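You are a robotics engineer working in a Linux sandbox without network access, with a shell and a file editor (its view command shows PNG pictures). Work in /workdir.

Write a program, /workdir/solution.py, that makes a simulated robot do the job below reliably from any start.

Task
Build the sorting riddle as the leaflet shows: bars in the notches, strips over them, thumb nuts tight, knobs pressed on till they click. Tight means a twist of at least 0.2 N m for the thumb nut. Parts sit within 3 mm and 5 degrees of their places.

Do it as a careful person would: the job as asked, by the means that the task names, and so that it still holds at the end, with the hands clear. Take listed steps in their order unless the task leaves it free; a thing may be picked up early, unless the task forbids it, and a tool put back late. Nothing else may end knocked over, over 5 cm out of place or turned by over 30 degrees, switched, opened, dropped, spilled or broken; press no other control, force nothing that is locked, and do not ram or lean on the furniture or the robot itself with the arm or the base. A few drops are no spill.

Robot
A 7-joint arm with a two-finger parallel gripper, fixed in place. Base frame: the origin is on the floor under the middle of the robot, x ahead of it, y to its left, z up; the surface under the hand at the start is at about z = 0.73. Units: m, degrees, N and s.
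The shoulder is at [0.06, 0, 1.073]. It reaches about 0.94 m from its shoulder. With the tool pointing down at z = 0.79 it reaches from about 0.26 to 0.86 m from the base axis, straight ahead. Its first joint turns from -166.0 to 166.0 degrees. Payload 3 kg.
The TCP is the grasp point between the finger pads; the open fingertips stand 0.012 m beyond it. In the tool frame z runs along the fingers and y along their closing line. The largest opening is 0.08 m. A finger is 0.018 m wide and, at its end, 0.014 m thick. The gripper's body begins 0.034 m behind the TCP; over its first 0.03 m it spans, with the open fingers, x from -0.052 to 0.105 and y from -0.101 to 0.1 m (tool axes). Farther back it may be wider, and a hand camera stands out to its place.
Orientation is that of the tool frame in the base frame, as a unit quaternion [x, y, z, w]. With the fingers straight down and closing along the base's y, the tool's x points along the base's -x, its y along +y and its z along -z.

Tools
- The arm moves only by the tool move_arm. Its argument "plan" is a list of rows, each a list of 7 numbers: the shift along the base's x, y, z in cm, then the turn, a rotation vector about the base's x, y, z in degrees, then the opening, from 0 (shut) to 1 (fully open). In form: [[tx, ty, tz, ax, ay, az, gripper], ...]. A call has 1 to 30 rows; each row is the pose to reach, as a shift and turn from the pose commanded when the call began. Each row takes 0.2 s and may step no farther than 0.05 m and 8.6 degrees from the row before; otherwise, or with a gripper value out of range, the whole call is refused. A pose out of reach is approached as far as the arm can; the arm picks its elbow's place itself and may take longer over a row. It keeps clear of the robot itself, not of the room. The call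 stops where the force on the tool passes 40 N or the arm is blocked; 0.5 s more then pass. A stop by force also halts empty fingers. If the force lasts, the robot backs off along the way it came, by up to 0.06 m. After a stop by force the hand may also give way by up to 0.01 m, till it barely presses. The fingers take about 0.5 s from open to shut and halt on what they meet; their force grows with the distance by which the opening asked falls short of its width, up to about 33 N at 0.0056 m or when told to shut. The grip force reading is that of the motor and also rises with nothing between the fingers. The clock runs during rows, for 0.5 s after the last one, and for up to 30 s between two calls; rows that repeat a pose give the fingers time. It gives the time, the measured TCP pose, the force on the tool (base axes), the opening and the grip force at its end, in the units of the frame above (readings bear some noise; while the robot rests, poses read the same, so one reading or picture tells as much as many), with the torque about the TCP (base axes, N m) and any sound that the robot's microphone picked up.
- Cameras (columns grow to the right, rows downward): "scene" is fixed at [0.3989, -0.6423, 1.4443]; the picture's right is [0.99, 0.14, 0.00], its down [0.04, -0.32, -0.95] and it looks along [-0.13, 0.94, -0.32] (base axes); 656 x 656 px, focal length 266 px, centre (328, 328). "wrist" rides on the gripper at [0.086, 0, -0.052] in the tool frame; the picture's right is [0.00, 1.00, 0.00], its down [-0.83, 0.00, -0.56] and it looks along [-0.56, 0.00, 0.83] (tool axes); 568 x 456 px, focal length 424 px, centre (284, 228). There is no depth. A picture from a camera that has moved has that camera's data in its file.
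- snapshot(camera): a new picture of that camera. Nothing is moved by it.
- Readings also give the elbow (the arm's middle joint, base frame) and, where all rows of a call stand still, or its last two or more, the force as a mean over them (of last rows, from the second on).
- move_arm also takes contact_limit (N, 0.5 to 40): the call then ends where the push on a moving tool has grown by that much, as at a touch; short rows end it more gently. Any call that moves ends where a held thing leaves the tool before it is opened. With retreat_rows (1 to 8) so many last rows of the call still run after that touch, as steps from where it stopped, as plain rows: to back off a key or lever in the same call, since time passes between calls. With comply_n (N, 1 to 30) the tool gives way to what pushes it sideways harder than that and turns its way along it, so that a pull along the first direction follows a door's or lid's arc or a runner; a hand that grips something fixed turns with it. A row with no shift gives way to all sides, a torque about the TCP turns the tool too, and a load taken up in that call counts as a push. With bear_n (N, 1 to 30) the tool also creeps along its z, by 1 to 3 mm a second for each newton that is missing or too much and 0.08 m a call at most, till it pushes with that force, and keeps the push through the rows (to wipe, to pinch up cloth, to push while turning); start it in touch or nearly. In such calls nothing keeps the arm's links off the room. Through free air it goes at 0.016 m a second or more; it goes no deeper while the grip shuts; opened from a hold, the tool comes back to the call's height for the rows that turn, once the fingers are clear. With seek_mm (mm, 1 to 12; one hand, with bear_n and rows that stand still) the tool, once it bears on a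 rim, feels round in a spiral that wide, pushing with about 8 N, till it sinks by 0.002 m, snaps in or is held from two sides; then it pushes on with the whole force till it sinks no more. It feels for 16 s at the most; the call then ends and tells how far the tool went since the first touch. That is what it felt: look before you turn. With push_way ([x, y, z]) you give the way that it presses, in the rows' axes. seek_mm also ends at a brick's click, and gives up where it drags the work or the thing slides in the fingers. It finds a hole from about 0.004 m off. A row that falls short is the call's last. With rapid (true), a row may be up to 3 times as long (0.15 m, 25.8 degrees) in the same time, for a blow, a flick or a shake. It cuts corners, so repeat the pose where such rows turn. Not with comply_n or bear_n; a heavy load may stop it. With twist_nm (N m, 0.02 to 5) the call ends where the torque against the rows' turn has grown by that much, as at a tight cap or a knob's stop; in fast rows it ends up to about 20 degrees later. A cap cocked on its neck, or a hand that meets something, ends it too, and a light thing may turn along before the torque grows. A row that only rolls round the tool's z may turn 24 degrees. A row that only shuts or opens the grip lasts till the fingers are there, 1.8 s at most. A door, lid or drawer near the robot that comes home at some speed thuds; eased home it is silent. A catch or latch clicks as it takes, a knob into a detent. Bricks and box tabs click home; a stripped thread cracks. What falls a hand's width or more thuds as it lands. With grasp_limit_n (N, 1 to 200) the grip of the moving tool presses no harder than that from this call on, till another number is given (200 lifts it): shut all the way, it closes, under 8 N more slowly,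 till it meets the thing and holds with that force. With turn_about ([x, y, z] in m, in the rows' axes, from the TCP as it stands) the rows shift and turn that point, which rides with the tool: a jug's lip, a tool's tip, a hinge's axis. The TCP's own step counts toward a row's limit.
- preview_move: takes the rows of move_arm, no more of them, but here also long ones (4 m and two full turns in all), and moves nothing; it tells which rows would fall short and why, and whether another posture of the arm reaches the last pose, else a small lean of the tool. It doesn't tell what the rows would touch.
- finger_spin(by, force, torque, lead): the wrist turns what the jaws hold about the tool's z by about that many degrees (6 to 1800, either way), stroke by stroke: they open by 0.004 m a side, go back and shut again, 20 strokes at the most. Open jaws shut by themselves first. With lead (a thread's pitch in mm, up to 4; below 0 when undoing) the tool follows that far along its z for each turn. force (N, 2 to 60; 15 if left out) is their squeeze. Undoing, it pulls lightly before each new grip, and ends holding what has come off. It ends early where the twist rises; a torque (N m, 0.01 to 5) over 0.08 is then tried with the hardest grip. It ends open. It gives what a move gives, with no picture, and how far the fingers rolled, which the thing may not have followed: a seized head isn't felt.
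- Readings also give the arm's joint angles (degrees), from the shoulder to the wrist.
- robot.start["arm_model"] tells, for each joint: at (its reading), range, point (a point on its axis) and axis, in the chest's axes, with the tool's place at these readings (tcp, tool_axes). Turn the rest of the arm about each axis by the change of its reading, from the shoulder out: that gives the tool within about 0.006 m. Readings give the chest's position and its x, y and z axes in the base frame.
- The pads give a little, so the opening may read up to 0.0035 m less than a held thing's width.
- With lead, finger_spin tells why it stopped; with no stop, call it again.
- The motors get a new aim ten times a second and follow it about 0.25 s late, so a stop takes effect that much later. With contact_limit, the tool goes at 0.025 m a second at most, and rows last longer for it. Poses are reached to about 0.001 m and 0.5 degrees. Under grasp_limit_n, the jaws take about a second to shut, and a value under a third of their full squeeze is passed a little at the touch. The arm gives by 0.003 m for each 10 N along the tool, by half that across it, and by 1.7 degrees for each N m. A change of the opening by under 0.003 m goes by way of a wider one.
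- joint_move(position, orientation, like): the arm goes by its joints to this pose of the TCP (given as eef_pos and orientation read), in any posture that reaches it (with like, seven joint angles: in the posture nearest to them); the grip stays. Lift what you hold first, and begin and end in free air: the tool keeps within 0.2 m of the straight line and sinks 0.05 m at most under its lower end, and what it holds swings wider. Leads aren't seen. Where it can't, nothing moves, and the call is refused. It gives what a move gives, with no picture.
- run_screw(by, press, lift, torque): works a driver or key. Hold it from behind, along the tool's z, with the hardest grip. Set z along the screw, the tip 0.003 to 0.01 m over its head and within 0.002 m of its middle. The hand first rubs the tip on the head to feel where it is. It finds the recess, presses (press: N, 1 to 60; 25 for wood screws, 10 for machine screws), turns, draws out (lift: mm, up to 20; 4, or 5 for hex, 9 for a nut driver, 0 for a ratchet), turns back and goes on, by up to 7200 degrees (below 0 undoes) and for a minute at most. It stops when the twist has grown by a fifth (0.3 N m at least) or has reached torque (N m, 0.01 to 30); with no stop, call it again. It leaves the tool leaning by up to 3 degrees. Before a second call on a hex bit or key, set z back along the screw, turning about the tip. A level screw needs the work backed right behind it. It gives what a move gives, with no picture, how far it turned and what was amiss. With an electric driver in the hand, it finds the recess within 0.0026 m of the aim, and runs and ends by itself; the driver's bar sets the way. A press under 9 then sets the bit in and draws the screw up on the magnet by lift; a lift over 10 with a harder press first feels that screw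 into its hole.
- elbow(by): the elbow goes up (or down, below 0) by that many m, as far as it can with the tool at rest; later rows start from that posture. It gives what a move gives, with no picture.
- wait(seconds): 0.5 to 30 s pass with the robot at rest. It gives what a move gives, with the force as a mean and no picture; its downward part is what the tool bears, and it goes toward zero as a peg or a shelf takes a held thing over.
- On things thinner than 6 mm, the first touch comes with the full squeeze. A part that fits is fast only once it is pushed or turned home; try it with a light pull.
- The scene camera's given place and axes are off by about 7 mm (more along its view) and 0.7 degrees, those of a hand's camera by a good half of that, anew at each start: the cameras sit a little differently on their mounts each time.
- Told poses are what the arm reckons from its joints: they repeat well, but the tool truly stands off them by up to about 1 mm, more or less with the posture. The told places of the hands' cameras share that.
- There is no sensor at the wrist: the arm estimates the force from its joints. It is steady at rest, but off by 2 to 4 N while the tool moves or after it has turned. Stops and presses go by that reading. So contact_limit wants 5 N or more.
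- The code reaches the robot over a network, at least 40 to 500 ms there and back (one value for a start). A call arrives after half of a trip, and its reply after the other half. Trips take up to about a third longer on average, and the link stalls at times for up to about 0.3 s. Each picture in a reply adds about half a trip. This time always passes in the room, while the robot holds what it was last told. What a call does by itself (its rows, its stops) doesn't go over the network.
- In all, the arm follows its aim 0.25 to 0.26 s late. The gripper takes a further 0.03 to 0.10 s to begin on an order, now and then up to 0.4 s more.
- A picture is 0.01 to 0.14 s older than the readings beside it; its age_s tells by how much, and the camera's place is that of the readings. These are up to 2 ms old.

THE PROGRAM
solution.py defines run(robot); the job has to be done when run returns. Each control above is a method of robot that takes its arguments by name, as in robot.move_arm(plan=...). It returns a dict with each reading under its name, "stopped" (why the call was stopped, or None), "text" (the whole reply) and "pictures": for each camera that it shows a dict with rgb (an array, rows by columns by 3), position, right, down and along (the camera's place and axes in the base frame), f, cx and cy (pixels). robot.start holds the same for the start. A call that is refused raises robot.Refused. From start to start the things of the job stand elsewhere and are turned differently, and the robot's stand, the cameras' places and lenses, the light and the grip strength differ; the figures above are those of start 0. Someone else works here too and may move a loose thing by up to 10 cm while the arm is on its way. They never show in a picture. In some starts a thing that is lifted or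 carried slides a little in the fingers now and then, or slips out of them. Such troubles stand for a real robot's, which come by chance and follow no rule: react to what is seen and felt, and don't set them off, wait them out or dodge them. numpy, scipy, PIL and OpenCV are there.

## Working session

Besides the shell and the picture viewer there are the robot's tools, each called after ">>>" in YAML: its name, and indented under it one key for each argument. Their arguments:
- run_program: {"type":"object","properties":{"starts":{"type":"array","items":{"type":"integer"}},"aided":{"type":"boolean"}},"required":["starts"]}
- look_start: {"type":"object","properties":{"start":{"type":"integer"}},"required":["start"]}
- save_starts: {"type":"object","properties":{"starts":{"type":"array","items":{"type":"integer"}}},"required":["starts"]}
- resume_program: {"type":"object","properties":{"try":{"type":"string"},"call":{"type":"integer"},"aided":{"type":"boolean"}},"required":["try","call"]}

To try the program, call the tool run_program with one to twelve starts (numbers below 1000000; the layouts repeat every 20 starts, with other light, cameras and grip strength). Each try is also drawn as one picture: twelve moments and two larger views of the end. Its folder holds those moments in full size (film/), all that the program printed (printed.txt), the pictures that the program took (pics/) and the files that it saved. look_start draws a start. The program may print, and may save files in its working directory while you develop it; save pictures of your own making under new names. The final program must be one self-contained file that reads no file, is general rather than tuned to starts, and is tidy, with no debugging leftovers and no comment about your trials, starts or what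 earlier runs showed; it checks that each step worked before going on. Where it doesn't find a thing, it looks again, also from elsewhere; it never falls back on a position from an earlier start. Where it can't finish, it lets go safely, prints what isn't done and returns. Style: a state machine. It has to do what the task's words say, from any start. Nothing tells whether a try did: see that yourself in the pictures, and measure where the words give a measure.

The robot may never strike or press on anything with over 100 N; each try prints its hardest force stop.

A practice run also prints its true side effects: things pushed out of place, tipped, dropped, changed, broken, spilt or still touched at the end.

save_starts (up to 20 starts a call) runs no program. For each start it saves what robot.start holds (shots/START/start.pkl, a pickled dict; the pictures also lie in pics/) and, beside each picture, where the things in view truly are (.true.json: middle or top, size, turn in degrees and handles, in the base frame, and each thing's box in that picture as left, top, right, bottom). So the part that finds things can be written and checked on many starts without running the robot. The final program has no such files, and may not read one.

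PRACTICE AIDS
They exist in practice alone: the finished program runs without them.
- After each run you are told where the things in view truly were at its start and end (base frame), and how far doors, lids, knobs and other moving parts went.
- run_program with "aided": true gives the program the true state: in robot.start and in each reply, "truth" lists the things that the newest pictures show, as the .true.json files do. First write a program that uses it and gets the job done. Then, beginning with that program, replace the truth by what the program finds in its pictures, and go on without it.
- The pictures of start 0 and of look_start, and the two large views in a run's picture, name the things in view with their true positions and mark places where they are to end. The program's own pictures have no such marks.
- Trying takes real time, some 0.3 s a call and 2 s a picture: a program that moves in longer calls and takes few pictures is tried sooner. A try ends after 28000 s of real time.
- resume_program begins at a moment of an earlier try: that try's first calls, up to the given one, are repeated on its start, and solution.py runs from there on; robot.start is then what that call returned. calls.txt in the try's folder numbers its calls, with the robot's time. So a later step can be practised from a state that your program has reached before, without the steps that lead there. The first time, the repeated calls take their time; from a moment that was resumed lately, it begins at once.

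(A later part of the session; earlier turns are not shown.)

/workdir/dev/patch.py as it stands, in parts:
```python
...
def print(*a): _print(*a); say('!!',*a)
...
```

```bash
cd /workdir; wc -l solution.py; cat src/*.py | diff -q - solution.py && echo same; ls runs | tail -15; ls runs/044_start117 runs/044_start117/film; cat runs/044_start117/printed.txt; echo ----; cat runs/044_start116/printed.txt
```

```text
1648 solution.py
same
043_start92
043_start93
043_start95
043_start96
043_start98
044_start110
044_start111
044_start112
044_start113
044_start114
044_start115
044_start116
044_start117
044_start118
044_start119
runs/044_start117:
calls.txt
film
film.png
pics
printed.txt
solution.py

runs/044_start117/film:
00_0s.png
01_37s.png
02_70s.png
03_149s.png
04_208s.png
05_288s.png
06_365s.png
07_506s.png
08_705s.png
09_929s.png
10_1032s.png
11_1193s.png
thumb nut 3: the nut could not be turned (the fingers missed it)
thumb nut 3: it is not in its place
The riddle is built.
----
thumb nut 2: the part is not in the fingers
thumb nut 3: the part is not in the fingers
The riddle is built.
```

View /workdir/runs/044_start117/film.png

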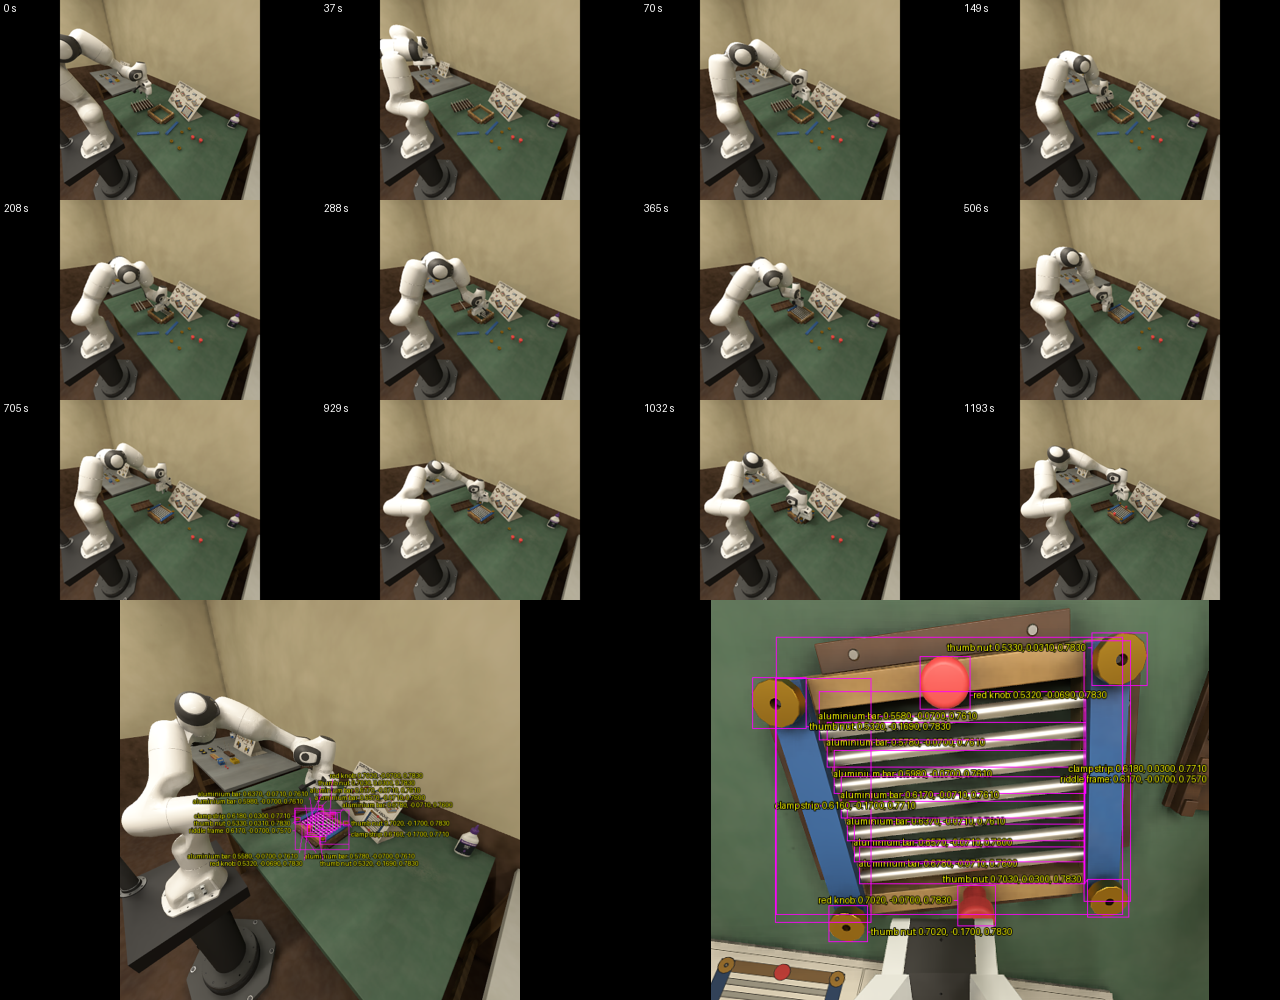

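View /workdir/runs/044_start116/film.png

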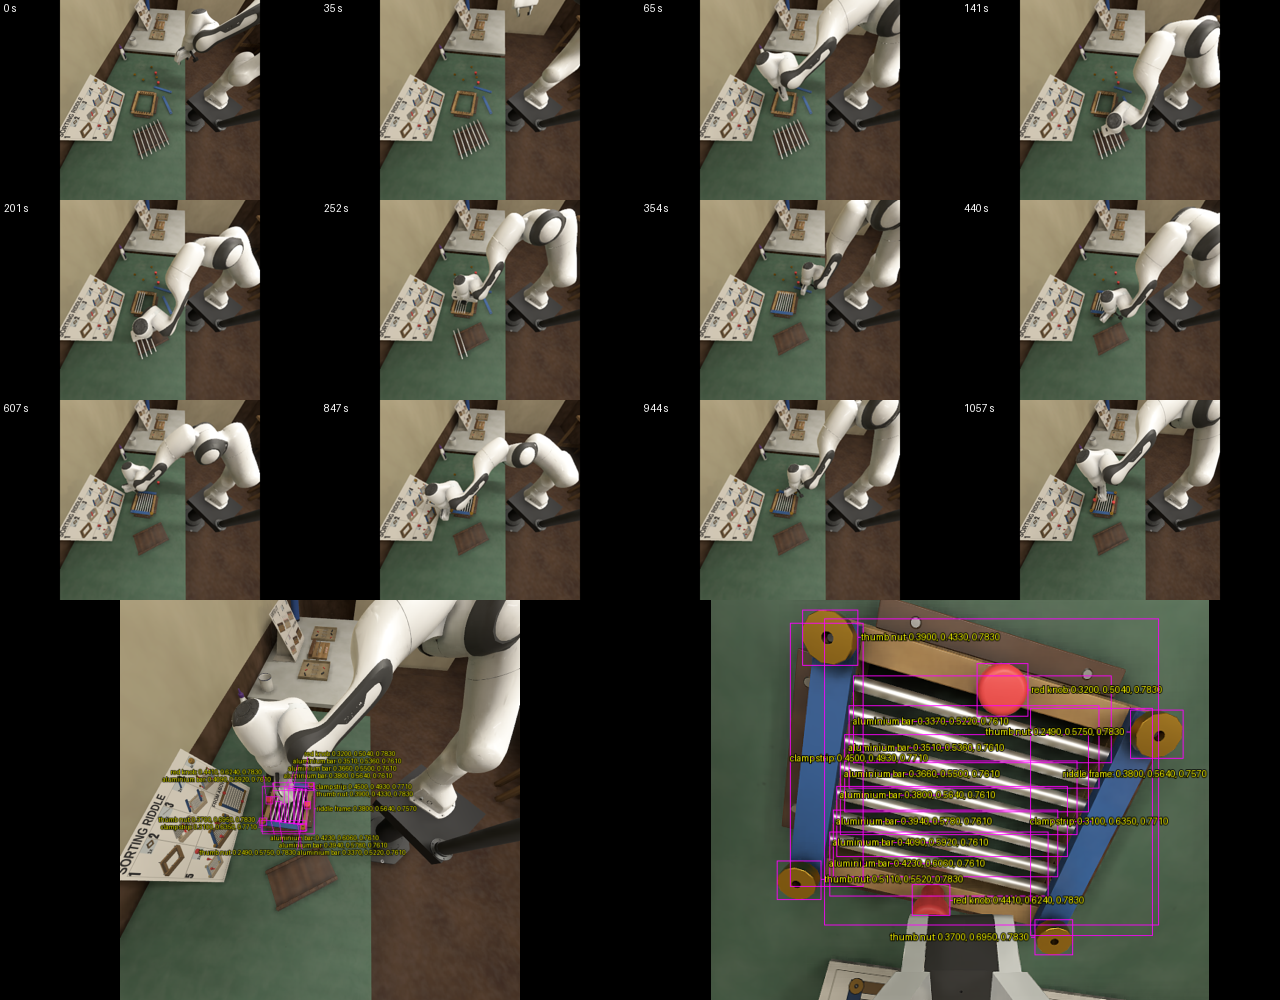

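```bash
cd /workdir; grep -n "finger_spin" runs/044_start117/calls.txt | cut -c1-220; wc -l runs/044_start117/calls.txt; grep -n "missed it" -B45 -A25 solution.py | sed -n 1,140p
```

```text
603 runs/044_start117/calls.txt
1254-        if self.lower(2 * MM) > 13 * MM:
1255-            raise Trouble("the bar met something above its notches")
1256-        self.arm.move(raised(self.arm.aim, 1 * MM))
1257-        self.release()
1258-        return self.check_seat
1259-
1260-    def lay_strip(self):
1261-        self.thread_on(12 * MM)
1262-        if self.height_over_seat() > 2.5 * MM and self.lower(-2 * MM) > 2.5 * MM:
1263-            raise Trouble("the strip did not go right down")
1264-        self.release()
1265-        return self.check_seat
1266-
1267-    def start_nut(self):
1268-        self.thread_on(THREAD_LENGTH + 2.3 * MM)
1269-        axis = pose((self.arm.tcp @ self.held)[:3, 3])
1270-        start = self.arm.aim
1271-        self.arm.follow([raised(axis @ turn(z=-angle) @ inverse(axis) @ start, -THREAD_PITCH * angle / 360)
1272-                         for angle in np.arange(7.5, 91, 7.5)])
1273-        self.check_hold()
1274-        self.part.rise = min(self.height_over_seat(), THREAD_LENGTH)
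1275-        self.part.pose, self.part.seat, self.held = axis, self.seat, None
1276-        return self.tighten
1277-
1278-    def tighten(self):
1279-        """Runs the nut down stroke by stroke, till it stands up to a measured twist."""
1280-        nut, jaws = self.part, self.release_gap()
1281-        seated = (self.bench.frame @ nut.seat.place)[:3, 3]
1282-        seated[:2] += (nut.pose[:2, 3] - seated[:2]).clip(-1 * MM, 1 * MM)
1283-        to_go = 360 * nut.rise / THREAD_PITCH
1284-        middle = shift(z=NUT.depth) @ shift(*seated) @ turn(z=heading(self.arm.aim[:, 0]) + 180) @ DOWN
1285-        back, on = self.planner.stroke_range(raised(middle, THREAD_LENGTH), jaws, nut)
1286-        rows = np.arange(-back, min(on, 10 - back) + 1) * STROKE_ROW
1287-        if len(rows) < 5:
1288-            raise GiveUp("there is no room to turn the nut")
1289-
1290-        def at(angle, left):
1291-            return raised(middle, 0.5 * MM + THREAD_PITCH * max(left, 0) / 360) @ turn(z=angle)
1292-
1293-        def roll(begin, end):
1294-            count = int(np.ceil(abs(begin - end) / STROKE_ROW - 0.01))
1295-            return [at(angle, to_go) for angle in np.linspace(begin, end, count + 1)]
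1296-
1297-        def check(stopped):
1298-            if stopped or not self.grips(NUT):
1299:                raise Trouble(f"the nut could not be turned ({stopped or 'the fingers missed it'})")
1300-
1301-        self.arm.grip(jaws)
1302-        self.arm.move(at(0, to_go), step=0.01)
1303-        angle = 0
1304-        while not nut.tight:
1305-            if to_go < -1500:
1306-                raise Trouble("the nut does not come tight")
1307-            back = roll(angle, rows[0]) + [at(rows[0], to_go)]
1308-            on = [at(row, to_go - row + rows[0]) for row in rows]
1309-            check(self.arm.follow(back + on, [jaws] * len(back) + [0] * len(on), grasp_limit_n=RUNNING_GRIP))
1310-            angle, to_go = rows[-1], to_go - (rows[-1] - rows[0])
1311-            nut.rise = THREAD_PITCH * max(to_go, 0) / 360
1312-            if to_go < 0:
1313-                back = roll(angle, angle - 66)
1314-                self.arm.follow(back, [jaws] * len(back))
1315-                on = [at(row, 0) for row in angle + np.arange(-66, 1, 3)]
1316-                stopped = self.arm.follow(on, [0] * len(on), grasp_limit_n=FULL_GRIP, twist_nm=TIGHT_TWIST)
1317-                nut.tight = "torque grew" in (stopped or "")
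1318-                check(None if nut.tight else stopped)
1319-        self.release()
1320-        return self.check_seat
1321-
1322-    def press_knob(self):
1323-        self.arm.heard = ""
1324-        self.thread_on(6 * MM)
```

>>> run_program:
  starts: [100,101,102,103,104,105,106,107,108,109]

```text
start 100: the program ran to its end; ended at 935 s after 506 calls; force stops 0; side effects: none; picture: runs/045_start100/film.png
truly, at the start (base frame, m): aluminium bar middle [0.214, 0.517, 0.753], turned 45.0 degrees; aluminium bar middle [0.247, 0.527, 0.753], turned 45.0 degrees; aluminium bar middle [0.279, 0.536, 0.753], turned 45.0 degrees; aluminium bar middle [0.312, 0.545, 0.753], turned 45.0 degrees; aluminium bar middle [0.345, 0.555, 0.753], turned 45.0 degrees; aluminium bar middle [0.377, 0.564, 0.753], turned 45.0 degrees; aluminium bar middle [0.41, 0.573, 0.753], turned 45.0 degrees; clamp strip middle [0.797, 0.008, 0.735], turned 125.0 degrees; clamp strip middle [0.533, 0.135, 0.735], turned 48.0 degrees; thumb nut middle [0.772, 0.248, 0.737], turned -27.0 degrees; thumb nut middle [0.855, 0.142, 0.737], turned 79.0 degrees; thumb nut middle [0.884, 0.186, 0.737], turned 155.0 degrees; thumb nut middle [0.559, 0.041, 0.737], turned -70.0 degrees; red knob middle [0.691, 0.21, 0.747], turned -76.0 degrees; red knob middle [0.74, 0.319, 0.747], turned -119.0 degrees; riddle frame middle [0.557, 0.387, 0.757], turned -45.0 degrees
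truly, at the end (base frame, m): aluminium bar middle [0.514, 0.346, 0.761], turned -135.0 degrees; aluminium bar middle [0.529, 0.36, 0.761], turned -135.0 degrees; aluminium bar middle [0.543, 0.374, 0.761], turned -135.0 degrees; aluminium bar middle [0.557, 0.388, 0.76], turned 122.0 degrees; aluminium bar middle [0.586, 0.416, 0.761], turned -135.0 degrees; aluminium bar middle [0.572, 0.402, 0.761], turned -135.0 degrees; aluminium bar middle [0.6, 0.43, 0.761], turned -135.0 degrees; clamp strip middle [0.487, 0.459, 0.771], turned -135.0 degrees; clamp strip middle [0.627, 0.317, 0.771], turned -136.0 degrees; thumb nut middle [0.688, 0.377, 0.783], turned -49.0 degrees; thumb nut middle [0.547, 0.519, 0.783], turned 12.0 degrees; thumb nut middle [0.567, 0.257, 0.783], turned 90.0 degrees; thumb nut middle [0.426, 0.4, 0.783], turned -61.0 degrees; red knob middle [0.497, 0.328, 0.783], turned -46.0 degrees; red knob middle [0.618, 0.448, 0.783], turned -104.0 degrees; riddle frame middle [0.557, 0.388, 0.757], turned -45.0 degrees
The riddle is built.

start 101: the program ran to its end; ended at 1059 s after 495 calls; force stops 0; side effects: none; picture: runs/045_start101/film.png
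truly, at the start (base frame, m): aluminium bar middle [0.501, 0.175, 0.753], turned 0.0 degrees; aluminium bar middle [0.535, 0.178, 0.753], turned 0.0 degrees; aluminium bar middle [0.568, 0.182, 0.753], turned 0.0 degrees; aluminium bar middle [0.602, 0.185, 0.753], turned 0.0 degrees; aluminium bar middle [0.636, 0.189, 0.753], turned 0.0 degrees; aluminium bar middle [0.67, 0.192, 0.753], turned 0.0 degrees; aluminium bar middle [0.704, 0.195, 0.753], turned 0.0 degrees; clamp strip middle [0.405, -0.078, 0.735], turned 69.0 degrees; clamp strip middle [0.488, -0.528, 0.735], turned 38.0 degrees; thumb nut middle [0.768, -0.271, 0.737], turned 20.0 degrees; thumb nut middle [0.789, -0.331, 0.737], turned 106.0 degrees; thumb nut middle [0.479, -0.246, 0.737], turned 22.0 degrees; thumb nut middle [0.453, -0.412, 0.737], turned 3.0 degrees; red knob middle [0.742, -0.431, 0.747], turned -162.0 degrees; red knob middle [0.567, -0.289, 0.747], turned -118.0 degrees; riddle frame middle [0.618, -0.12, 0.757], turned -90.0 degrees
truly, at the end (base frame, m): aluminium bar middle [0.638, -0.121, 0.76], turned 0.0 degrees; aluminium bar middle [0.618, -0.12, 0.76], turned 122.0 degrees; aluminium bar middle [0.658, -0.121, 0.76], turned 102.0 degrees; aluminium bar middle [0.598, -0.121, 0.76], turned 100.0 degrees; aluminium bar middle [0.578, -0.12, 0.76], turned 106.0 degrees; aluminium bar middle [0.678, -0.121, 0.761], turned -1.0 degrees; aluminium bar middle [0.558, -0.12, 0.76], turned 103.0 degrees; clamp strip middle [0.619, -0.02, 0.771], turned 179.0 degrees; clamp strip middle [0.616, -0.22, 0.771], turned -1.0 degrees; thumb nut middle [0.702, -0.221, 0.783], turned -103.0 degrees; thumb nut middle [0.532, -0.219, 0.783], turned 46.0 degrees; thumb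 nut middle [0.704, -0.021, 0.783], turned -47.0 degrees; thumb nut middle [0.534, -0.019, 0.783], turned 23.0 degrees; red knob middle [0.703, -0.121, 0.783], turned -177.0 degrees; red knob middle [0.533, -0.119, 0.783], turned -104.0 degrees; riddle frame middle [0.618, -0.12, 0.757], turned -91.0 degrees
The riddle is built.

start 102: the program ran to its end; ended at 967 s after 507 calls; force stops 0; side effects: none; picture: runs/045_start102/film.png
truly, at the start (base frame, m): aluminium bar middle [0.288, 0.496, 0.753], turned 0.0 degrees; aluminium bar middle [0.318, 0.512, 0.753], turned 0.0 degrees; aluminium bar middle [0.348, 0.528, 0.753], turned 0.0 degrees; aluminium bar middle [0.378, 0.544, 0.753], turned 0.0 degrees; aluminium bar middle [0.408, 0.56, 0.753], turned 0.0 degrees; aluminium bar middle [0.438, 0.576, 0.753], turned 0.0 degrees; aluminium bar middle [0.468, 0.592, 0.753], turned 0.0 degrees; clamp strip middle [0.807, -0.035, 0.735], turned -154.0 degrees; clamp strip middle [0.707, 0.197, 0.735], turned 41.0 degrees; thumb nut middle [0.469, 0.225, 0.737], turned 27.0 degrees; thumb nut middle [0.545, 0.032, 0.737], turned -14.0 degrees; thumb nut middle [0.507, 0.18, 0.737], turned -126.0 degrees; thumb nut middle [0.716, 0.04, 0.737], turned 83.0 degrees; red knob middle [0.895, 0.296, 0.747], turned 79.0 degrees; red knob middle [0.785, 0.153, 0.747], turned 116.0 degrees; bar rest middle [0.378, 0.544, 0.741], turned -62.0 degrees
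truly, at the end (base frame, m): aluminium bar middle [0.621, 0.38, 0.761], turned -135.0 degrees; aluminium bar middle [0.564, 0.324, 0.761], turned -135.0 degrees; aluminium bar middle [0.55, 0.311, 0.761], turned -135.0 degrees; aluminium bar middle [0.578, 0.338, 0.761], turned -135.0 degrees; aluminium bar middle [0.607, 0.367, 0.761], turned -135.0 degrees; aluminium bar middle [0.592, 0.353, 0.761], turned -135.0 degrees; aluminium bar middle [0.635, 0.395, 0.761], turned -135.0 degrees; clamp strip middle [0.522, 0.424, 0.771], turned 45.0 degrees; clamp strip middle [0.662, 0.282, 0.771], turned 45.0 degrees; thumb nut middle [0.581, 0.484, 0.783], turned -14.0 degrees; thumb nut middle [0.461, 0.364, 0.783], turned 22.0 degrees; thumb nut middle [0.723, 0.342, 0.783], turned -161.0 degrees; thumb nut middle [0.603, 0.222, 0.783], turned 57.0 degrees; red knob middle [0.652, 0.413, 0.783], turned 34.0 degrees; red knob middle [0.532, 0.293, 0.783], turned 131.0 degrees; riddle frame middle [0.592, 0.353, 0.757], turned -45.0 degrees
thumb nut 2: the hole did not find its pin
The riddle is built.

start 103: the program ran to its end; ended at 953 s after 478 calls; force stops 0; side effects: none; picture: runs/045_start103/film.png
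truly, at the start (base frame, m): aluminium bar middle [0.208, 0.482, 0.753], turned 0.0 degrees; aluminium bar middle [0.216, 0.515, 0.753], turned 0.0 degrees; aluminium bar middle [0.225, 0.548, 0.753], turned 0.0 degrees; aluminium bar middle [0.234, 0.58, 0.753], turned 0.0 degrees; aluminium bar middle [0.242, 0.613, 0.753], turned 0.0 degrees; aluminium bar middle [0.251, 0.646, 0.753], turned 0.0 degrees; aluminium bar middle [0.26, 0.679, 0.753], turned 0.0 degrees; clamp strip middle [0.588, 0.324, 0.735], turned 43.0 degrees; clamp strip middle [0.712, 0.202, 0.735], turned -49.0 degrees; thumb nut middle [0.707, 0.297, 0.737], turned 61.0 degrees; thumb nut middle [0.732, 0.432, 0.737], turned -147.0 degrees; thumb nut middle [0.68, 0.445, 0.737], turned 151.0 degrees; thumb nut middle [0.498, 0.099, 0.737], turned -147.0 degrees; red knob middle [0.646, 0.509, 0.747], turned 75.0 degrees; red knob middle [0.46, 0.184, 0.747], turned 66.0 degrees; bar rest middle [0.234, 0.58, 0.741], turned -15.0 degrees
truly, at the end (base frame, m): aluminium bar middle [0.459, 0.43, 0.76], turned 141.0 degrees; aluminium bar middle [0.444, 0.416, 0.76], turned 141.0 degrees; aluminium bar middle [0.516, 0.485, 0.761], turned -135.0 degrees; aluminium bar middle [0.501, 0.472, 0.76], turned 143.0 degrees; aluminium bar middle [0.487, 0.457, 0.761], turned -135.0 degrees; aluminium bar middle [0.473, 0.443, 0.761], turned -135.0 degrees; aluminium bar middle [0.529, 0.5, 0.761], turned 45.0 degrees; clamp strip middle [0.556, 0.386, 0.771], turned 44.0 degrees; clamp strip middle [0.417, 0.529, 0.771], turned 44.0 degrees; thumb nut middle [0.617, 0.446, 0.783], turned 29.0 degrees; thumb nut middle [0.496, 0.327, 0.783], turned 149.0 degrees; thumb nut middle [0.477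, 0.589, 0.783], turned 164.0 degrees; thumb nut middle [0.356, 0.47, 0.783], turned -132.0 degrees; red knob middle [0.547, 0.517, 0.783], turned 45.0 degrees; red knob middle [0.426, 0.398, 0.783], turned 80.0 degrees; riddle frame middle [0.487, 0.458, 0.757], turned -46.0 degrees
The riddle is built.

start 104: the program ran to its end; ended at 999 s after 476 calls; force stops 0; side effects: none; picture: runs/045_start104/film.png
truly, at the start (base frame, m): aluminium bar middle [0.196, 0.61, 0.753], turned 0.0 degrees; aluminium bar middle [0.213, 0.639, 0.753], turned 0.0 degrees; aluminium bar middle [0.231, 0.668, 0.753], turned 0.0 degrees; aluminium bar middle [0.248, 0.697, 0.753], turned 0.0 degrees; aluminium bar middle [0.265, 0.726, 0.753], turned 0.0 degrees; aluminium bar middle [0.283, 0.755, 0.753], turned 0.0 degrees; aluminium bar middle [0.3, 0.785, 0.753], turned 0.0 degrees; clamp strip middle [0.329, 0.404, 0.735], turned 148.0 degrees; clamp strip middle [0.469, 0.222, 0.735], turned -82.0 degrees; thumb nut middle [0.773, 0.318, 0.737], turned -53.0 degrees; thumb nut middle [0.58, 0.367, 0.737], turned -152.0 degrees; thumb nut middle [0.631, 0.399, 0.737], turned -169.0 degrees; thumb nut middle [0.523, 0.31, 0.737], turned 23.0 degrees; red knob middle [0.673, 0.47, 0.747], turned 122.0 degrees; red knob middle [0.658, 0.309, 0.747], turned 10.0 degrees; bar rest middle [0.248, 0.697, 0.741], turned -31.0 degrees
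truly, at the end (base frame, m): aluminium bar middle [0.438, 0.479, 0.761], turned -135.0 degrees; aluminium bar middle [0.423, 0.466, 0.761], turned 45.0 degrees; aluminium bar middle [0.48, 0.521, 0.761], turned 45.0 degrees; aluminium bar middle [0.466, 0.507, 0.761], turned 45.0 degrees; aluminium bar middle [0.494, 0.536, 0.761], turned 45.0 degrees; aluminium bar middle [0.452, 0.493, 0.761], turned 45.0 degrees; aluminium bar middle [0.409, 0.451, 0.761], turned -135.0 degrees; clamp strip middle [0.522, 0.422, 0.771], turned 45.0 degrees; clamp strip middle [0.381, 0.565, 0.771], turned 44.0 degrees; thumb nut middle [0.461, 0.363, 0.783], turned -70.0 degrees; thumb nut middle [0.582, 0.482, 0.783], turned -169.0 degrees; thumb nut middle [0.442, 0.625, 0.783], turned -170.0 degrees; thumb nut middle [0.321, 0.505, 0.783], turned 9.0 degrees; red knob middle [0.512, 0.553, 0.783], turned 107.0 degrees; red knob middle [0.391, 0.434, 0.783], turned 39.0 degrees; riddle frame middle [0.451, 0.494, 0.757], turned -45.0 degrees
The riddle is built.

start 105: the program ran to its end; ended at 1059 s after 491 calls; force stops 0; side effects: none; picture: runs/045_start105/film.png
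truly, at the start (base frame, m): aluminium bar middle [0.136, 0.688, 0.753], turned 0.0 degrees; aluminium bar middle [0.163, 0.709, 0.753], turned 0.0 degrees; aluminium bar middle [0.189, 0.73, 0.753], turned 0.0 degrees; aluminium bar middle [0.216, 0.751, 0.753], turned 0.0 degrees; aluminium bar middle [0.243, 0.773, 0.753], turned 0.0 degrees; aluminium bar middle [0.269, 0.794, 0.753], turned 0.0 degrees; aluminium bar middle [0.296, 0.815, 0.753], turned 0.0 degrees; clamp strip middle [0.178, 0.462, 0.735], turned 106.0 degrees; clamp strip middle [0.532, 0.183, 0.735], turned 137.0 degrees; thumb nut middle [0.352, 0.314, 0.737], turned -55.0 degrees; thumb nut middle [0.794, 0.339, 0.737], turned 131.0 degrees; thumb nut middle [0.577, 0.565, 0.737], turned -19.0 degrees; thumb nut middle [0.65, 0.49, 0.737], turned -127.0 degrees; red knob middle [0.609, 0.45, 0.747], turned 111.0 degrees; red knob middle [0.328, 0.434, 0.747], turned -102.0 degrees; riddle frame middle [0.38, 0.564, 0.757], turned -45.0 degrees
truly, at the end (base frame, m): aluminium bar middle [0.423, 0.606, 0.761], turned 44.0 degrees; aluminium bar middle [0.409, 0.592, 0.761], turned 44.0 degrees; aluminium bar middle [0.395, 0.578, 0.761], turned 44.0 degrees; aluminium bar middle [0.38, 0.564, 0.761], turned 44.0 degrees; aluminium bar middle [0.366, 0.55, 0.761], turned -136.0 degrees; aluminium bar middle [0.351, 0.537, 0.761], turned -136.0 degrees; aluminium bar middle [0.338, 0.522, 0.761], turned -136.0 degrees; clamp strip middle [0.45, 0.493, 0.771], turned -136.0 degrees; clamp strip middle [0.311, 0.636, 0.771], turned -136.0 degrees; thumb nut middle [0.25, 0.576, 0.783], turned -60.0 degrees; thumb nut middle [0.39, 0.434, 0.783], turned 85.0 degrees; thumb nut middle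 [0.371, 0.695, 0.783], turned 90.0 degrees; thumb nut middle [0.511, 0.552, 0.783], turned -67.0 degrees; red knob middle [0.32, 0.505, 0.783], turned 126.0 degrees; red knob middle [0.441, 0.624, 0.783], turned -150.0 degrees; riddle frame middle [0.38, 0.564, 0.757], turned -46.0 degrees
The riddle is built.

start 106: the program ran to its end; ended at 994 s after 502 calls; force stops 0; side effects: none; picture: runs/045_start106/film.png
truly, at the start (base frame, m): aluminium bar middle [0.163, 0.608, 0.753], turned 0.0 degrees; aluminium bar middle [0.193, 0.623, 0.753], turned 0.0 degrees; aluminium bar middle [0.224, 0.637, 0.753], turned 0.0 degrees; aluminium bar middle [0.255, 0.652, 0.753], turned 0.0 degrees; aluminium bar middle [0.285, 0.667, 0.753], turned 0.0 degrees; aluminium bar middle [0.316, 0.682, 0.753], turned 0.0 degrees; aluminium bar middle [0.347, 0.696, 0.753], turned 0.0 degrees; clamp strip middle [0.578, 0.266, 0.735], turned 36.0 degrees; clamp strip middle [0.606, 0.162, 0.735], turned -134.0 degrees; thumb nut middle [0.695, 0.408, 0.737], turned 159.0 degrees; thumb nut middle [0.404, 0.366, 0.737], turned -21.0 degrees; thumb nut middle [0.743, 0.235, 0.737], turned -41.0 degrees; thumb nut middle [0.76, 0.289, 0.737], turned 51.0 degrees; red knob middle [0.613, 0.609, 0.747], turned 102.0 degrees; red knob middle [0.822, 0.413, 0.747], turned -106.0 degrees
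truly, at the end (base frame, m): aluminium bar middle [0.521, 0.494, 0.76], turned -54.0 degrees; aluminium bar middle [0.535, 0.508, 0.76], turned -54.0 degrees; aluminium bar middle [0.492, 0.466, 0.761], turned 45.0 degrees; aluminium bar middle [0.478, 0.452, 0.761], turned 45.0 degrees; aluminium bar middle [0.507, 0.48, 0.76], turned -54.0 degrees; aluminium bar middle [0.563, 0.536, 0.761], turned 45.0 degrees; aluminium bar middle [0.549, 0.522, 0.761], turned 45.0 degrees; clamp strip middle [0.592, 0.422, 0.771], turned -135.0 degrees; clamp strip middle [0.451, 0.564, 0.771], turned 45.0 degrees; thumb nut middle [0.652, 0.482, 0.783], turned 167.0 degrees; thumb nut middle [0.391, 0.505, 0.783], turned -40.0 degrees; thumb nut middle [0.512, 0.624, 0.783], turned -14.0 degrees; thumb nut middle [0.531, 0.363, 0.783], turned 31.0 degrees; red knob middle [0.461, 0.434, 0.783], turned 56.0 degrees; red knob middle [0.582, 0.553, 0.783], turned -137.0 degrees; riddle frame middle [0.521, 0.493, 0.757], turned -45.0 degrees
The riddle is built.

start 107: the program ran to its end; ended at 1084 s after 559 calls; force stops 0; side effects: none; picture: runs/045_start107/film.png
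truly, at the start (base frame, m): aluminium bar middle [0.241, 0.576, 0.753], turned 0.0 degrees; aluminium bar middle [0.275, 0.583, 0.753], turned 0.0 degrees; aluminium bar middle [0.308, 0.589, 0.753], turned 0.0 degrees; aluminium bar middle [0.341, 0.596, 0.753], turned 0.0 degrees; aluminium bar middle [0.374, 0.603, 0.753], turned 0.0 degrees; aluminium bar middle [0.408, 0.61, 0.753], turned 0.0 degrees; aluminium bar middle [0.441, 0.617, 0.753], turned 0.0 degrees; clamp strip middle [0.66, 0.26, 0.735], turned 43.0 degrees; clamp strip middle [0.749, 0.256, 0.735], turned 43.0 degrees; thumb nut middle [0.442, 0.259, 0.737], turned -100.0 degrees; thumb nut middle [0.925, 0.15, 0.737], turned 68.0 degrees; thumb nut middle [0.549, 0.051, 0.737], turned 21.0 degrees; thumb nut middle [0.774, 0.192, 0.737], turned 48.0 degrees; red knob middle [0.875, 0.25, 0.747], turned -150.0 degrees; red knob middle [0.664, 0.111, 0.747], turned 80.0 degrees; riddle frame middle [0.557, 0.388, 0.757], turned -45.0 degrees
truly, at the end (base frame, m): aluminium bar middle [0.557, 0.388, 0.761], turned -136.0 degrees; aluminium bar middle [0.571, 0.402, 0.761], turned -136.0 degrees; aluminium bar middle [0.586, 0.415, 0.761], turned -136.0 degrees; aluminium bar middle [0.6, 0.43, 0.761], turned -136.0 degrees; aluminium bar middle [0.514, 0.346, 0.761], turned -135.0 degrees; aluminium bar middle [0.528, 0.36, 0.761], turned -136.0 degrees; aluminium bar middle [0.542, 0.374, 0.761], turned -135.0 degrees; clamp strip middle [0.627, 0.316, 0.771], turned -136.0 degrees; clamp strip middle [0.487, 0.459, 0.771], turned -135.0 degrees; thumb nut middle [0.547, 0.519, 0.783], turned -151.0 degrees; thumb nut middle [0.566, 0.257, 0.783], turned 27.0 degrees; thumb nut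 middle [0.426, 0.4, 0.783], turned 30.0 degrees; thumb nut middle [0.688, 0.376, 0.783], turned 26.0 degrees; red knob middle [0.617, 0.447, 0.783], turned -166.0 degrees; red knob middle [0.496, 0.328, 0.783], turned 109.0 degrees; riddle frame middle [0.557, 0.388, 0.757], turned -46.0 degrees
thumb nut 4: the part is not where it was
The riddle is built.

start 108: the program ran to its end; ended at 920 s after 503 calls; force stops 0; side effects: none; picture: runs/045_start108/film.png
truly, at the start (base frame, m): aluminium bar middle [0.334, 0.422, 0.753], turned 0.0 degrees; aluminium bar middle [0.357, 0.447, 0.753], turned 0.0 degrees; aluminium bar middle [0.381, 0.471, 0.753], turned 0.0 degrees; aluminium bar middle [0.404, 0.496, 0.753], turned 0.0 degrees; aluminium bar middle [0.428, 0.52, 0.753], turned 0.0 degrees; aluminium bar middle [0.451, 0.545, 0.753], turned 0.0 degrees; aluminium bar middle [0.475, 0.57, 0.753], turned 0.0 degrees; clamp strip middle [0.576, 0.014, 0.735], turned 162.0 degrees; clamp strip middle [0.834, -0.026, 0.735], turned -148.0 degrees; thumb nut middle [0.606, 0.153, 0.737], turned 45.0 degrees; thumb nut middle [0.724, 0.218, 0.737], turned -107.0 degrees; thumb nut middle [0.85, 0.269, 0.737], turned -130.0 degrees; thumb nut middle [0.788, 0.115, 0.737], turned -172.0 degrees; red knob middle [0.83, 0.353, 0.747], turned 162.0 degrees; red knob middle [0.814, 0.241, 0.747], turned -49.0 degrees
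truly, at the end (base frame, m): aluminium bar middle [0.599, 0.36, 0.761], turned -135.0 degrees; aluminium bar middle [0.585, 0.345, 0.76], turned -44.0 degrees; aluminium bar middle [0.641, 0.402, 0.76], turned -45.0 degrees; aluminium bar middle [0.67, 0.43, 0.761], turned -135.0 degrees; aluminium bar middle [0.655, 0.416, 0.761], turned -135.0 degrees; aluminium bar middle [0.627, 0.388, 0.76], turned -45.0 degrees; aluminium bar middle [0.613, 0.374, 0.761], turned -135.0 degrees; clamp strip middle [0.557, 0.458, 0.771], turned -135.0 degrees; clamp strip middle [0.698, 0.316, 0.771], turned -135.0 degrees; thumb nut middle [0.497, 0.399, 0.783], turned 38.0 degrees; thumb nut middle [0.758, 0.376, 0.783], turned -146.0 degrees; thumb nut middle [0.637, 0.257, 0.783], turned 147.0 degrees; thumb nut middle [0.618, 0.518, 0.783], turned 179.0 degrees; red knob middle [0.688, 0.447, 0.783], turned 117.0 degrees; red knob middle [0.567, 0.328, 0.783], turned -35.0 degrees; riddle frame middle [0.628, 0.387, 0.757], turned -45.0 degrees
The riddle is built.

start 109: the program ran to its end; ended at 1038 s after 508 calls; force stops 1, the hardest at 40 N; side effects: none; picture: runs/045_start109/film.png
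truly, at the start (base frame, m): aluminium bar middle [0.234, 0.566, 0.753], turned 0.0 degrees; aluminium bar middle [0.243, 0.599, 0.753], turned 0.0 degrees; aluminium bar middle [0.252, 0.632, 0.753], turned 0.0 degrees; aluminium bar middle [0.262, 0.664, 0.753], turned 0.0 degrees; aluminium bar middle [0.271, 0.697, 0.753], turned 0.0 degrees; aluminium bar middle [0.28, 0.73, 0.753], turned 0.0 degrees; aluminium bar middle [0.289, 0.763, 0.753], turned 0.0 degrees; clamp strip middle [0.557, 0.315, 0.735], turned -131.0 degrees; clamp strip middle [0.752, 0.061, 0.735], turned -143.0 degrees; thumb nut middle [0.436, 0.188, 0.737], turned 166.0 degrees; thumb nut middle [0.708, 0.346, 0.737], turned -62.0 degrees; thumb nut middle [0.682, 0.435, 0.737], turned 136.0 degrees; thumb nut middle [0.656, 0.474, 0.737], turned -119.0 degrees; red knob middle [0.704, 0.177, 0.747], turned -82.0 degrees; red knob middle [0.735, 0.274, 0.747], turned 93.0 degrees; riddle frame middle [0.486, 0.458, 0.757], turned -45.0 degrees
truly, at the end (base frame, m): aluminium bar middle [0.527, 0.501, 0.761], turned 45.0 degrees; aluminium bar middle [0.471, 0.444, 0.76], turned -48.0 degrees; aluminium bar middle [0.457, 0.43, 0.76], turned -49.0 degrees; aluminium bar middle [0.485, 0.459, 0.761], turned -135.0 degrees; aluminium bar middle [0.513, 0.487, 0.761], turned 45.0 degrees; aluminium bar middle [0.499, 0.473, 0.761], turned 45.0 degrees; aluminium bar middle [0.443, 0.416, 0.761], turned 45.0 degrees; clamp strip middle [0.556, 0.387, 0.771], turned 45.0 degrees; clamp strip middle [0.415, 0.529, 0.771], turned 45.0 degrees; thumb nut middle [0.355, 0.469, 0.783], turned 158.0 degrees; thumb nut middle [0.616, 0.447, 0.783], turned -83.0 degrees; thumb nut middle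 [0.496, 0.327, 0.783], turned -143.0 degrees; thumb nut middle [0.475, 0.589, 0.783], turned 24.0 degrees; red knob middle [0.425, 0.398, 0.783], turned -53.0 degrees; red knob middle [0.546, 0.518, 0.783], turned 122.0 degrees; riddle frame middle [0.486, 0.458, 0.757], turned -45.0 degrees
thumb nut 4: the nut could not be turned (stopped in row 18: the force on the tool passed its limit at 40 N (the readings are from after the stop); the commanded pose is now the measured one)
The riddle is built.
```

```bash
cd /workdir; grep -l "could not be turned" runs/0*/printed.txt | while read f; do echo $f; grep "could not be turned" $f | cut -c1-160; done; echo; head -5 runs/045_start109/calls.txt | cut -c1-300; grep -n -i "stop\|40 N" runs/045_start109/calls.txt | cut -c1-250 | tail -30; ls runs/045_start101/pics | tail -6; ls dev src
```

```text
runs/022_start5/printed.txt
thumb nut 4: the nut could not be turned (stopped in row 22: the force on the tool passed its limit at 40 N (the readings are from after the stop); the commande
runs/039_start87/printed.txt
thumb nut 1: the nut could not be turned (stopped in row 19: the force on the tool passed its limit at 40 N (the readings are from after the stop); the commande
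runs/044_start117/printed.txt
thumb nut 3: the nut could not be turned (the fingers missed it)
runs/045_start109/printed.txt
thumb nut 4: the nut could not be turned (stopped in row 18: the force on the tool passed its limit at 40 N (the readings are from after the stop); the commande

1 4.9 s move_arm
2 6.2 s wait
3 6.6 s snapshot
4 8.7 s move_arm
5 10.1 s wait
538_wrist.json
538_wrist.png
545_wrist.json
545_wrist.png
548_wrist.json
548_wrist.png
dev:
b.sh
base.py
dbg.py
e1.py
e10.py
e2.py
e3.py
e4.py
e5.py
e6.py
e7.py
e8.py
e9.py
exp_twist.py
inject.py
patch.py
resume.py
v0.py

src:
10_head.py
20_geometry.py
30_arm.py
40_camera.py
50_shapes.py
60_eyes.py
70_bench.py
80_job.py
```

View /workdir/runs/045_start101/film.png

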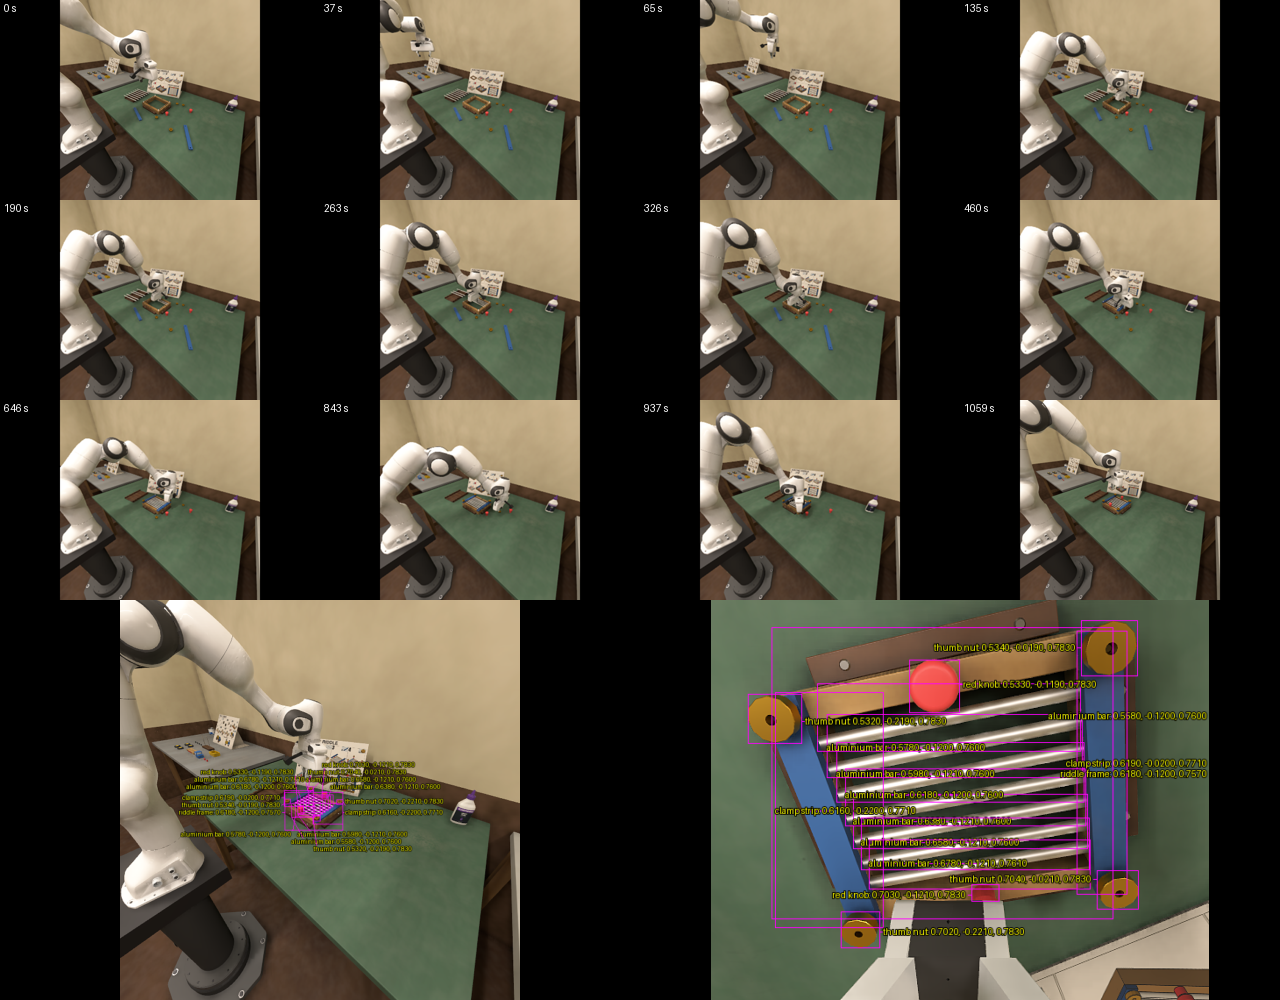

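View /workdir/runs/045_start109/film.png

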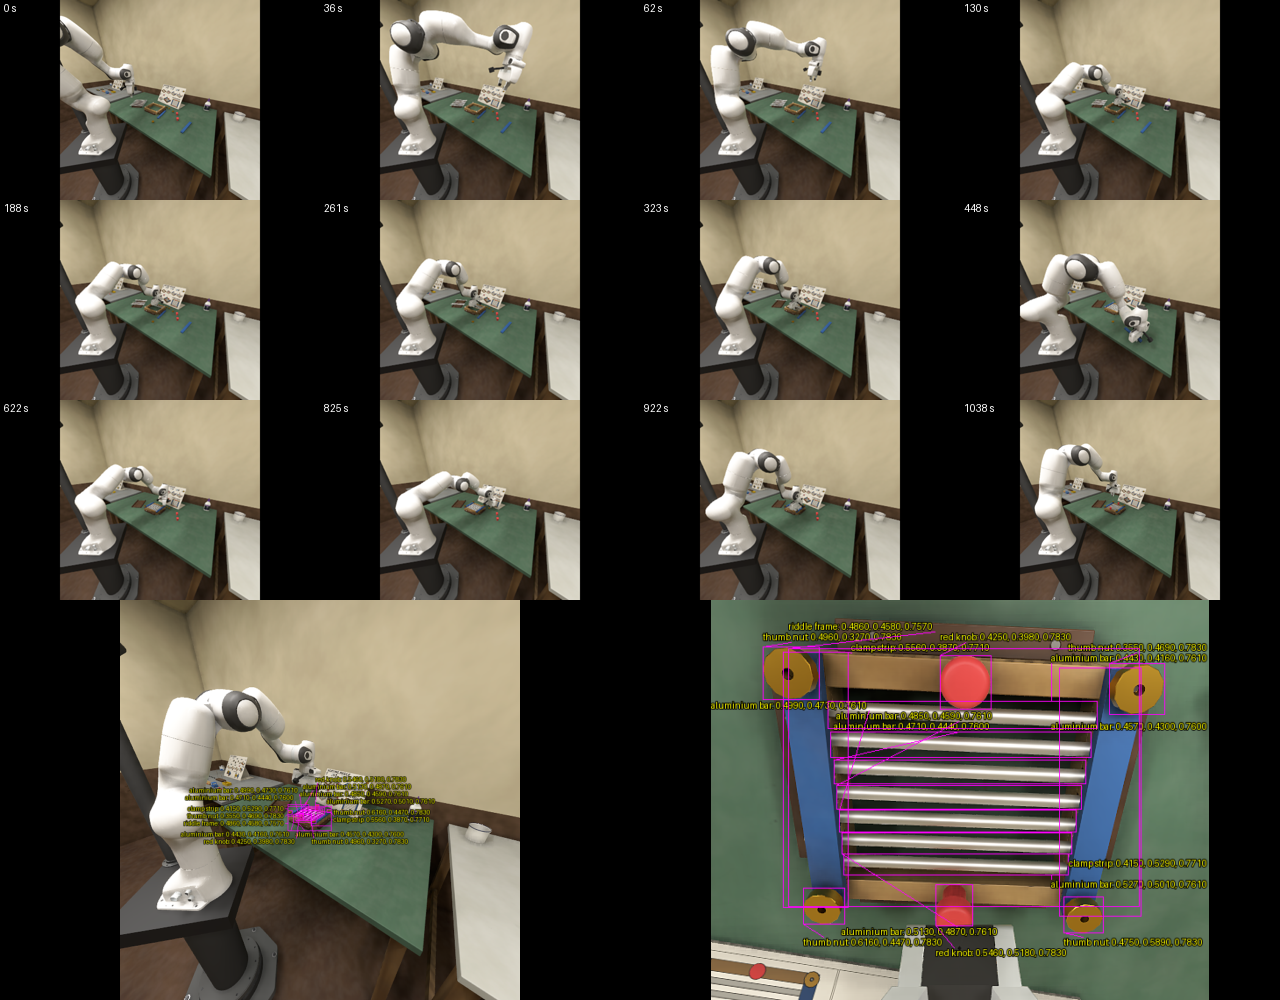

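```bash
cd /workdir; cat > /tmp/meas.py <<'EOF'
import numpy as np
ends = {
100:("0.514 0.346 0.529 0.36 0.543 0.374 0.557 0.388 0.586 0.416 0.572 0.402 0.6 0.43","0.487 0.459 0.627 0.317","0.688 0.377 0.547 0.519 0.567 0.257 0.426 0.4","0.497 0.328 0.618 0.448",(0.557,0.388)),
101:("0.638 -0.121 0.618 -0.12 0.658 -0.121 0.598 -0.121 0.578 -0.12 0.678 -0.121 0.558 -0.12","0.619 -0.02 0.616 -0.22","0.702 -0.221 0.532 -0.219 0.704 -0.021 0.534 -0.019","0.703 -0.121 0.533 -0.119",(0.618,-0.12)),
102:("0.621 0.38 0.564 0.324 0.55 0.311 0.578 0.338 0.607 0.367 0.592 0.353 0.635 0.395","0.522 0.424 0.662 0.282","0.581 0.484 0.461 0.364 0.723 0.342 0.603 0.222","0.652 0.413 0.532 0.293",(0.592,0.353)),
103:("0.459 0.43 0.444 0.416 0.516 0.485 0.501 0.472 0.487 0.457 0.473 0.443 0.529 0.5","0.556 0.386 0.417 0.529","0.617 0.446 0.496 0.327 0.477 0.589 0.356 0.47","0.547 0.517 0.426 0.398",(0.487,0.458)),
104:("0.438 0.479 0.423 0.466 0.48 0.521 0.466 0.507 0.494 0.536 0.452 0.493 0.409 0.451","0.522 0.422 0.381 0.565","0.461 0.363 0.582 0.482 0.442 0.625 0.321 0.505","0.512 0.553 0.391 0.434",(0.451,0.494)),
105:("0.423 0.606 0.409 0.592 0.395 0.578 0.38 0.564 0.366 0.55 0.351 0.537 0.338 0.522","0.45 0.493 0.311 0.636","0.25 0.576 0.39 0.434 0.371 0.695 0.511 0.552","0.32 0.505 0.441 0.624",(0.38,0.564)),
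106:("0.521 0.494 0.535 0.508 0.492 0.466 0.478 0.452 0.507 0.48 0.563 0.536 0.549 0.522","0.592 0.422 0.451 0.564","0.652 0.482 0.391 0.505 0.512 0.624 0.531 0.363","0.461 0.434 0.582 0.553",(0.521,0.493)),
107:("0.557 0.388 0.571 0.402 0.586 0.415 0.6 0.43 0.514 0.346 0.528 0.36 0.542 0.374","0.627 0.316 0.487 0.459","0.547 0.519 0.566 0.257 0.426 0.4 0.688 0.376","0.617 0.447 0.496 0.328",(0.557,0.388)),
108:("0.599 0.36 0.585 0.345 0.641 0.402 0.67 0.43 0.655 0.416 0.627 0.388 0.613 0.374","0.557 0.458 0.698 0.316","0.497 0.399 0.758 0.376 0.637 0.257 0.618 0.518","0.688 0.447 0.567 0.328",(0.628,0.387)),
109:("0.527 0.501 0.471 0.444 0.457 0.43 0.485 0.459 0.513 0.487 0.499 0.473 0.443 0.416","0.556 0.387 0.415 0.529","0.355 0.469 0.616 0.447 0.496 0.327 0.475 0.589","0.425 0.398 0.546 0.518",(0.486,0.458)),
}
places=[np.array([[u,0] for u in np.arange(-60,61,20)]),np.array([[0,100],[0,-100]]),np.array([[a,b] for a in(85,-85) for b in(100,-100)]),np.array([[85,0],[-85,0]])]
for k,(*kinds,c) in ends.items():
    P=[(np.array(s.split(),float).reshape(-1,2)-c)*1000 for s in kinds]
    best=None
    for a in np.arange(-10,60,0.05):
        R=np.array([[np.cos(np.radians(a)),-np.sin(np.radians(a))],[np.sin(np.radians(a)),np.cos(np.radians(a))]])
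        e=[np.linalg.norm((p@R)[:,None]-q[None],axis=2).min(0) for p,q in zip(P,places)]
        s=(e[2]**2).sum()
        if best is None or s<best[0]: best=(s,a,[x.max().round(1) for x in e])
    print(k,"angle %.1f"%best[1],"worst mm bars/strips/nuts/knobs",*best[2])
EOF
python3 /tmp/meas.py; grep -n "could not be turned" -B14 -A12 runs/039_start87/printed.txt | cut -c1-260
```

```text
100 angle 44.7 worst mm bars/strips/nuts/knobs 0.8 0.3 0.6 0.6
101 angle -0.6 worst mm bars/strips/nuts/knobs 1.2 1.0 0.1 0.1
102 angle 45.0 worst mm bars/strips/nuts/knobs 1.5 0.8 0.4 0.1
103 angle 44.5 worst mm bars/strips/nuts/knobs 1.1 1.2 0.7 0.9
104 angle 44.6 worst mm bars/strips/nuts/knobs 1.6 1.1 1.0 0.8
105 angle 44.5 worst mm bars/strips/nuts/knobs 1.1 1.2 1.1 0.9
106 angle 44.6 worst mm bars/strips/nuts/knobs 1.2 0.9 1.0 0.9
107 angle 44.5 worst mm bars/strips/nuts/knobs 1.1 0.6 0.7 0.9
108 angle 44.6 worst mm bars/strips/nuts/knobs 1.8 0.9 1.1 0.8
109 angle 44.9 worst mm bars/strips/nuts/knobs 1.6 0.6 0.8 0.8
1:thumb nut 1: the nut could not be turned (stopped in row 19: the force on the tool passed its limit at 40 N (the readings are from after the stop); the commanded pose is now the measured one)
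2-The riddle is built.
3-real 1558 s
```

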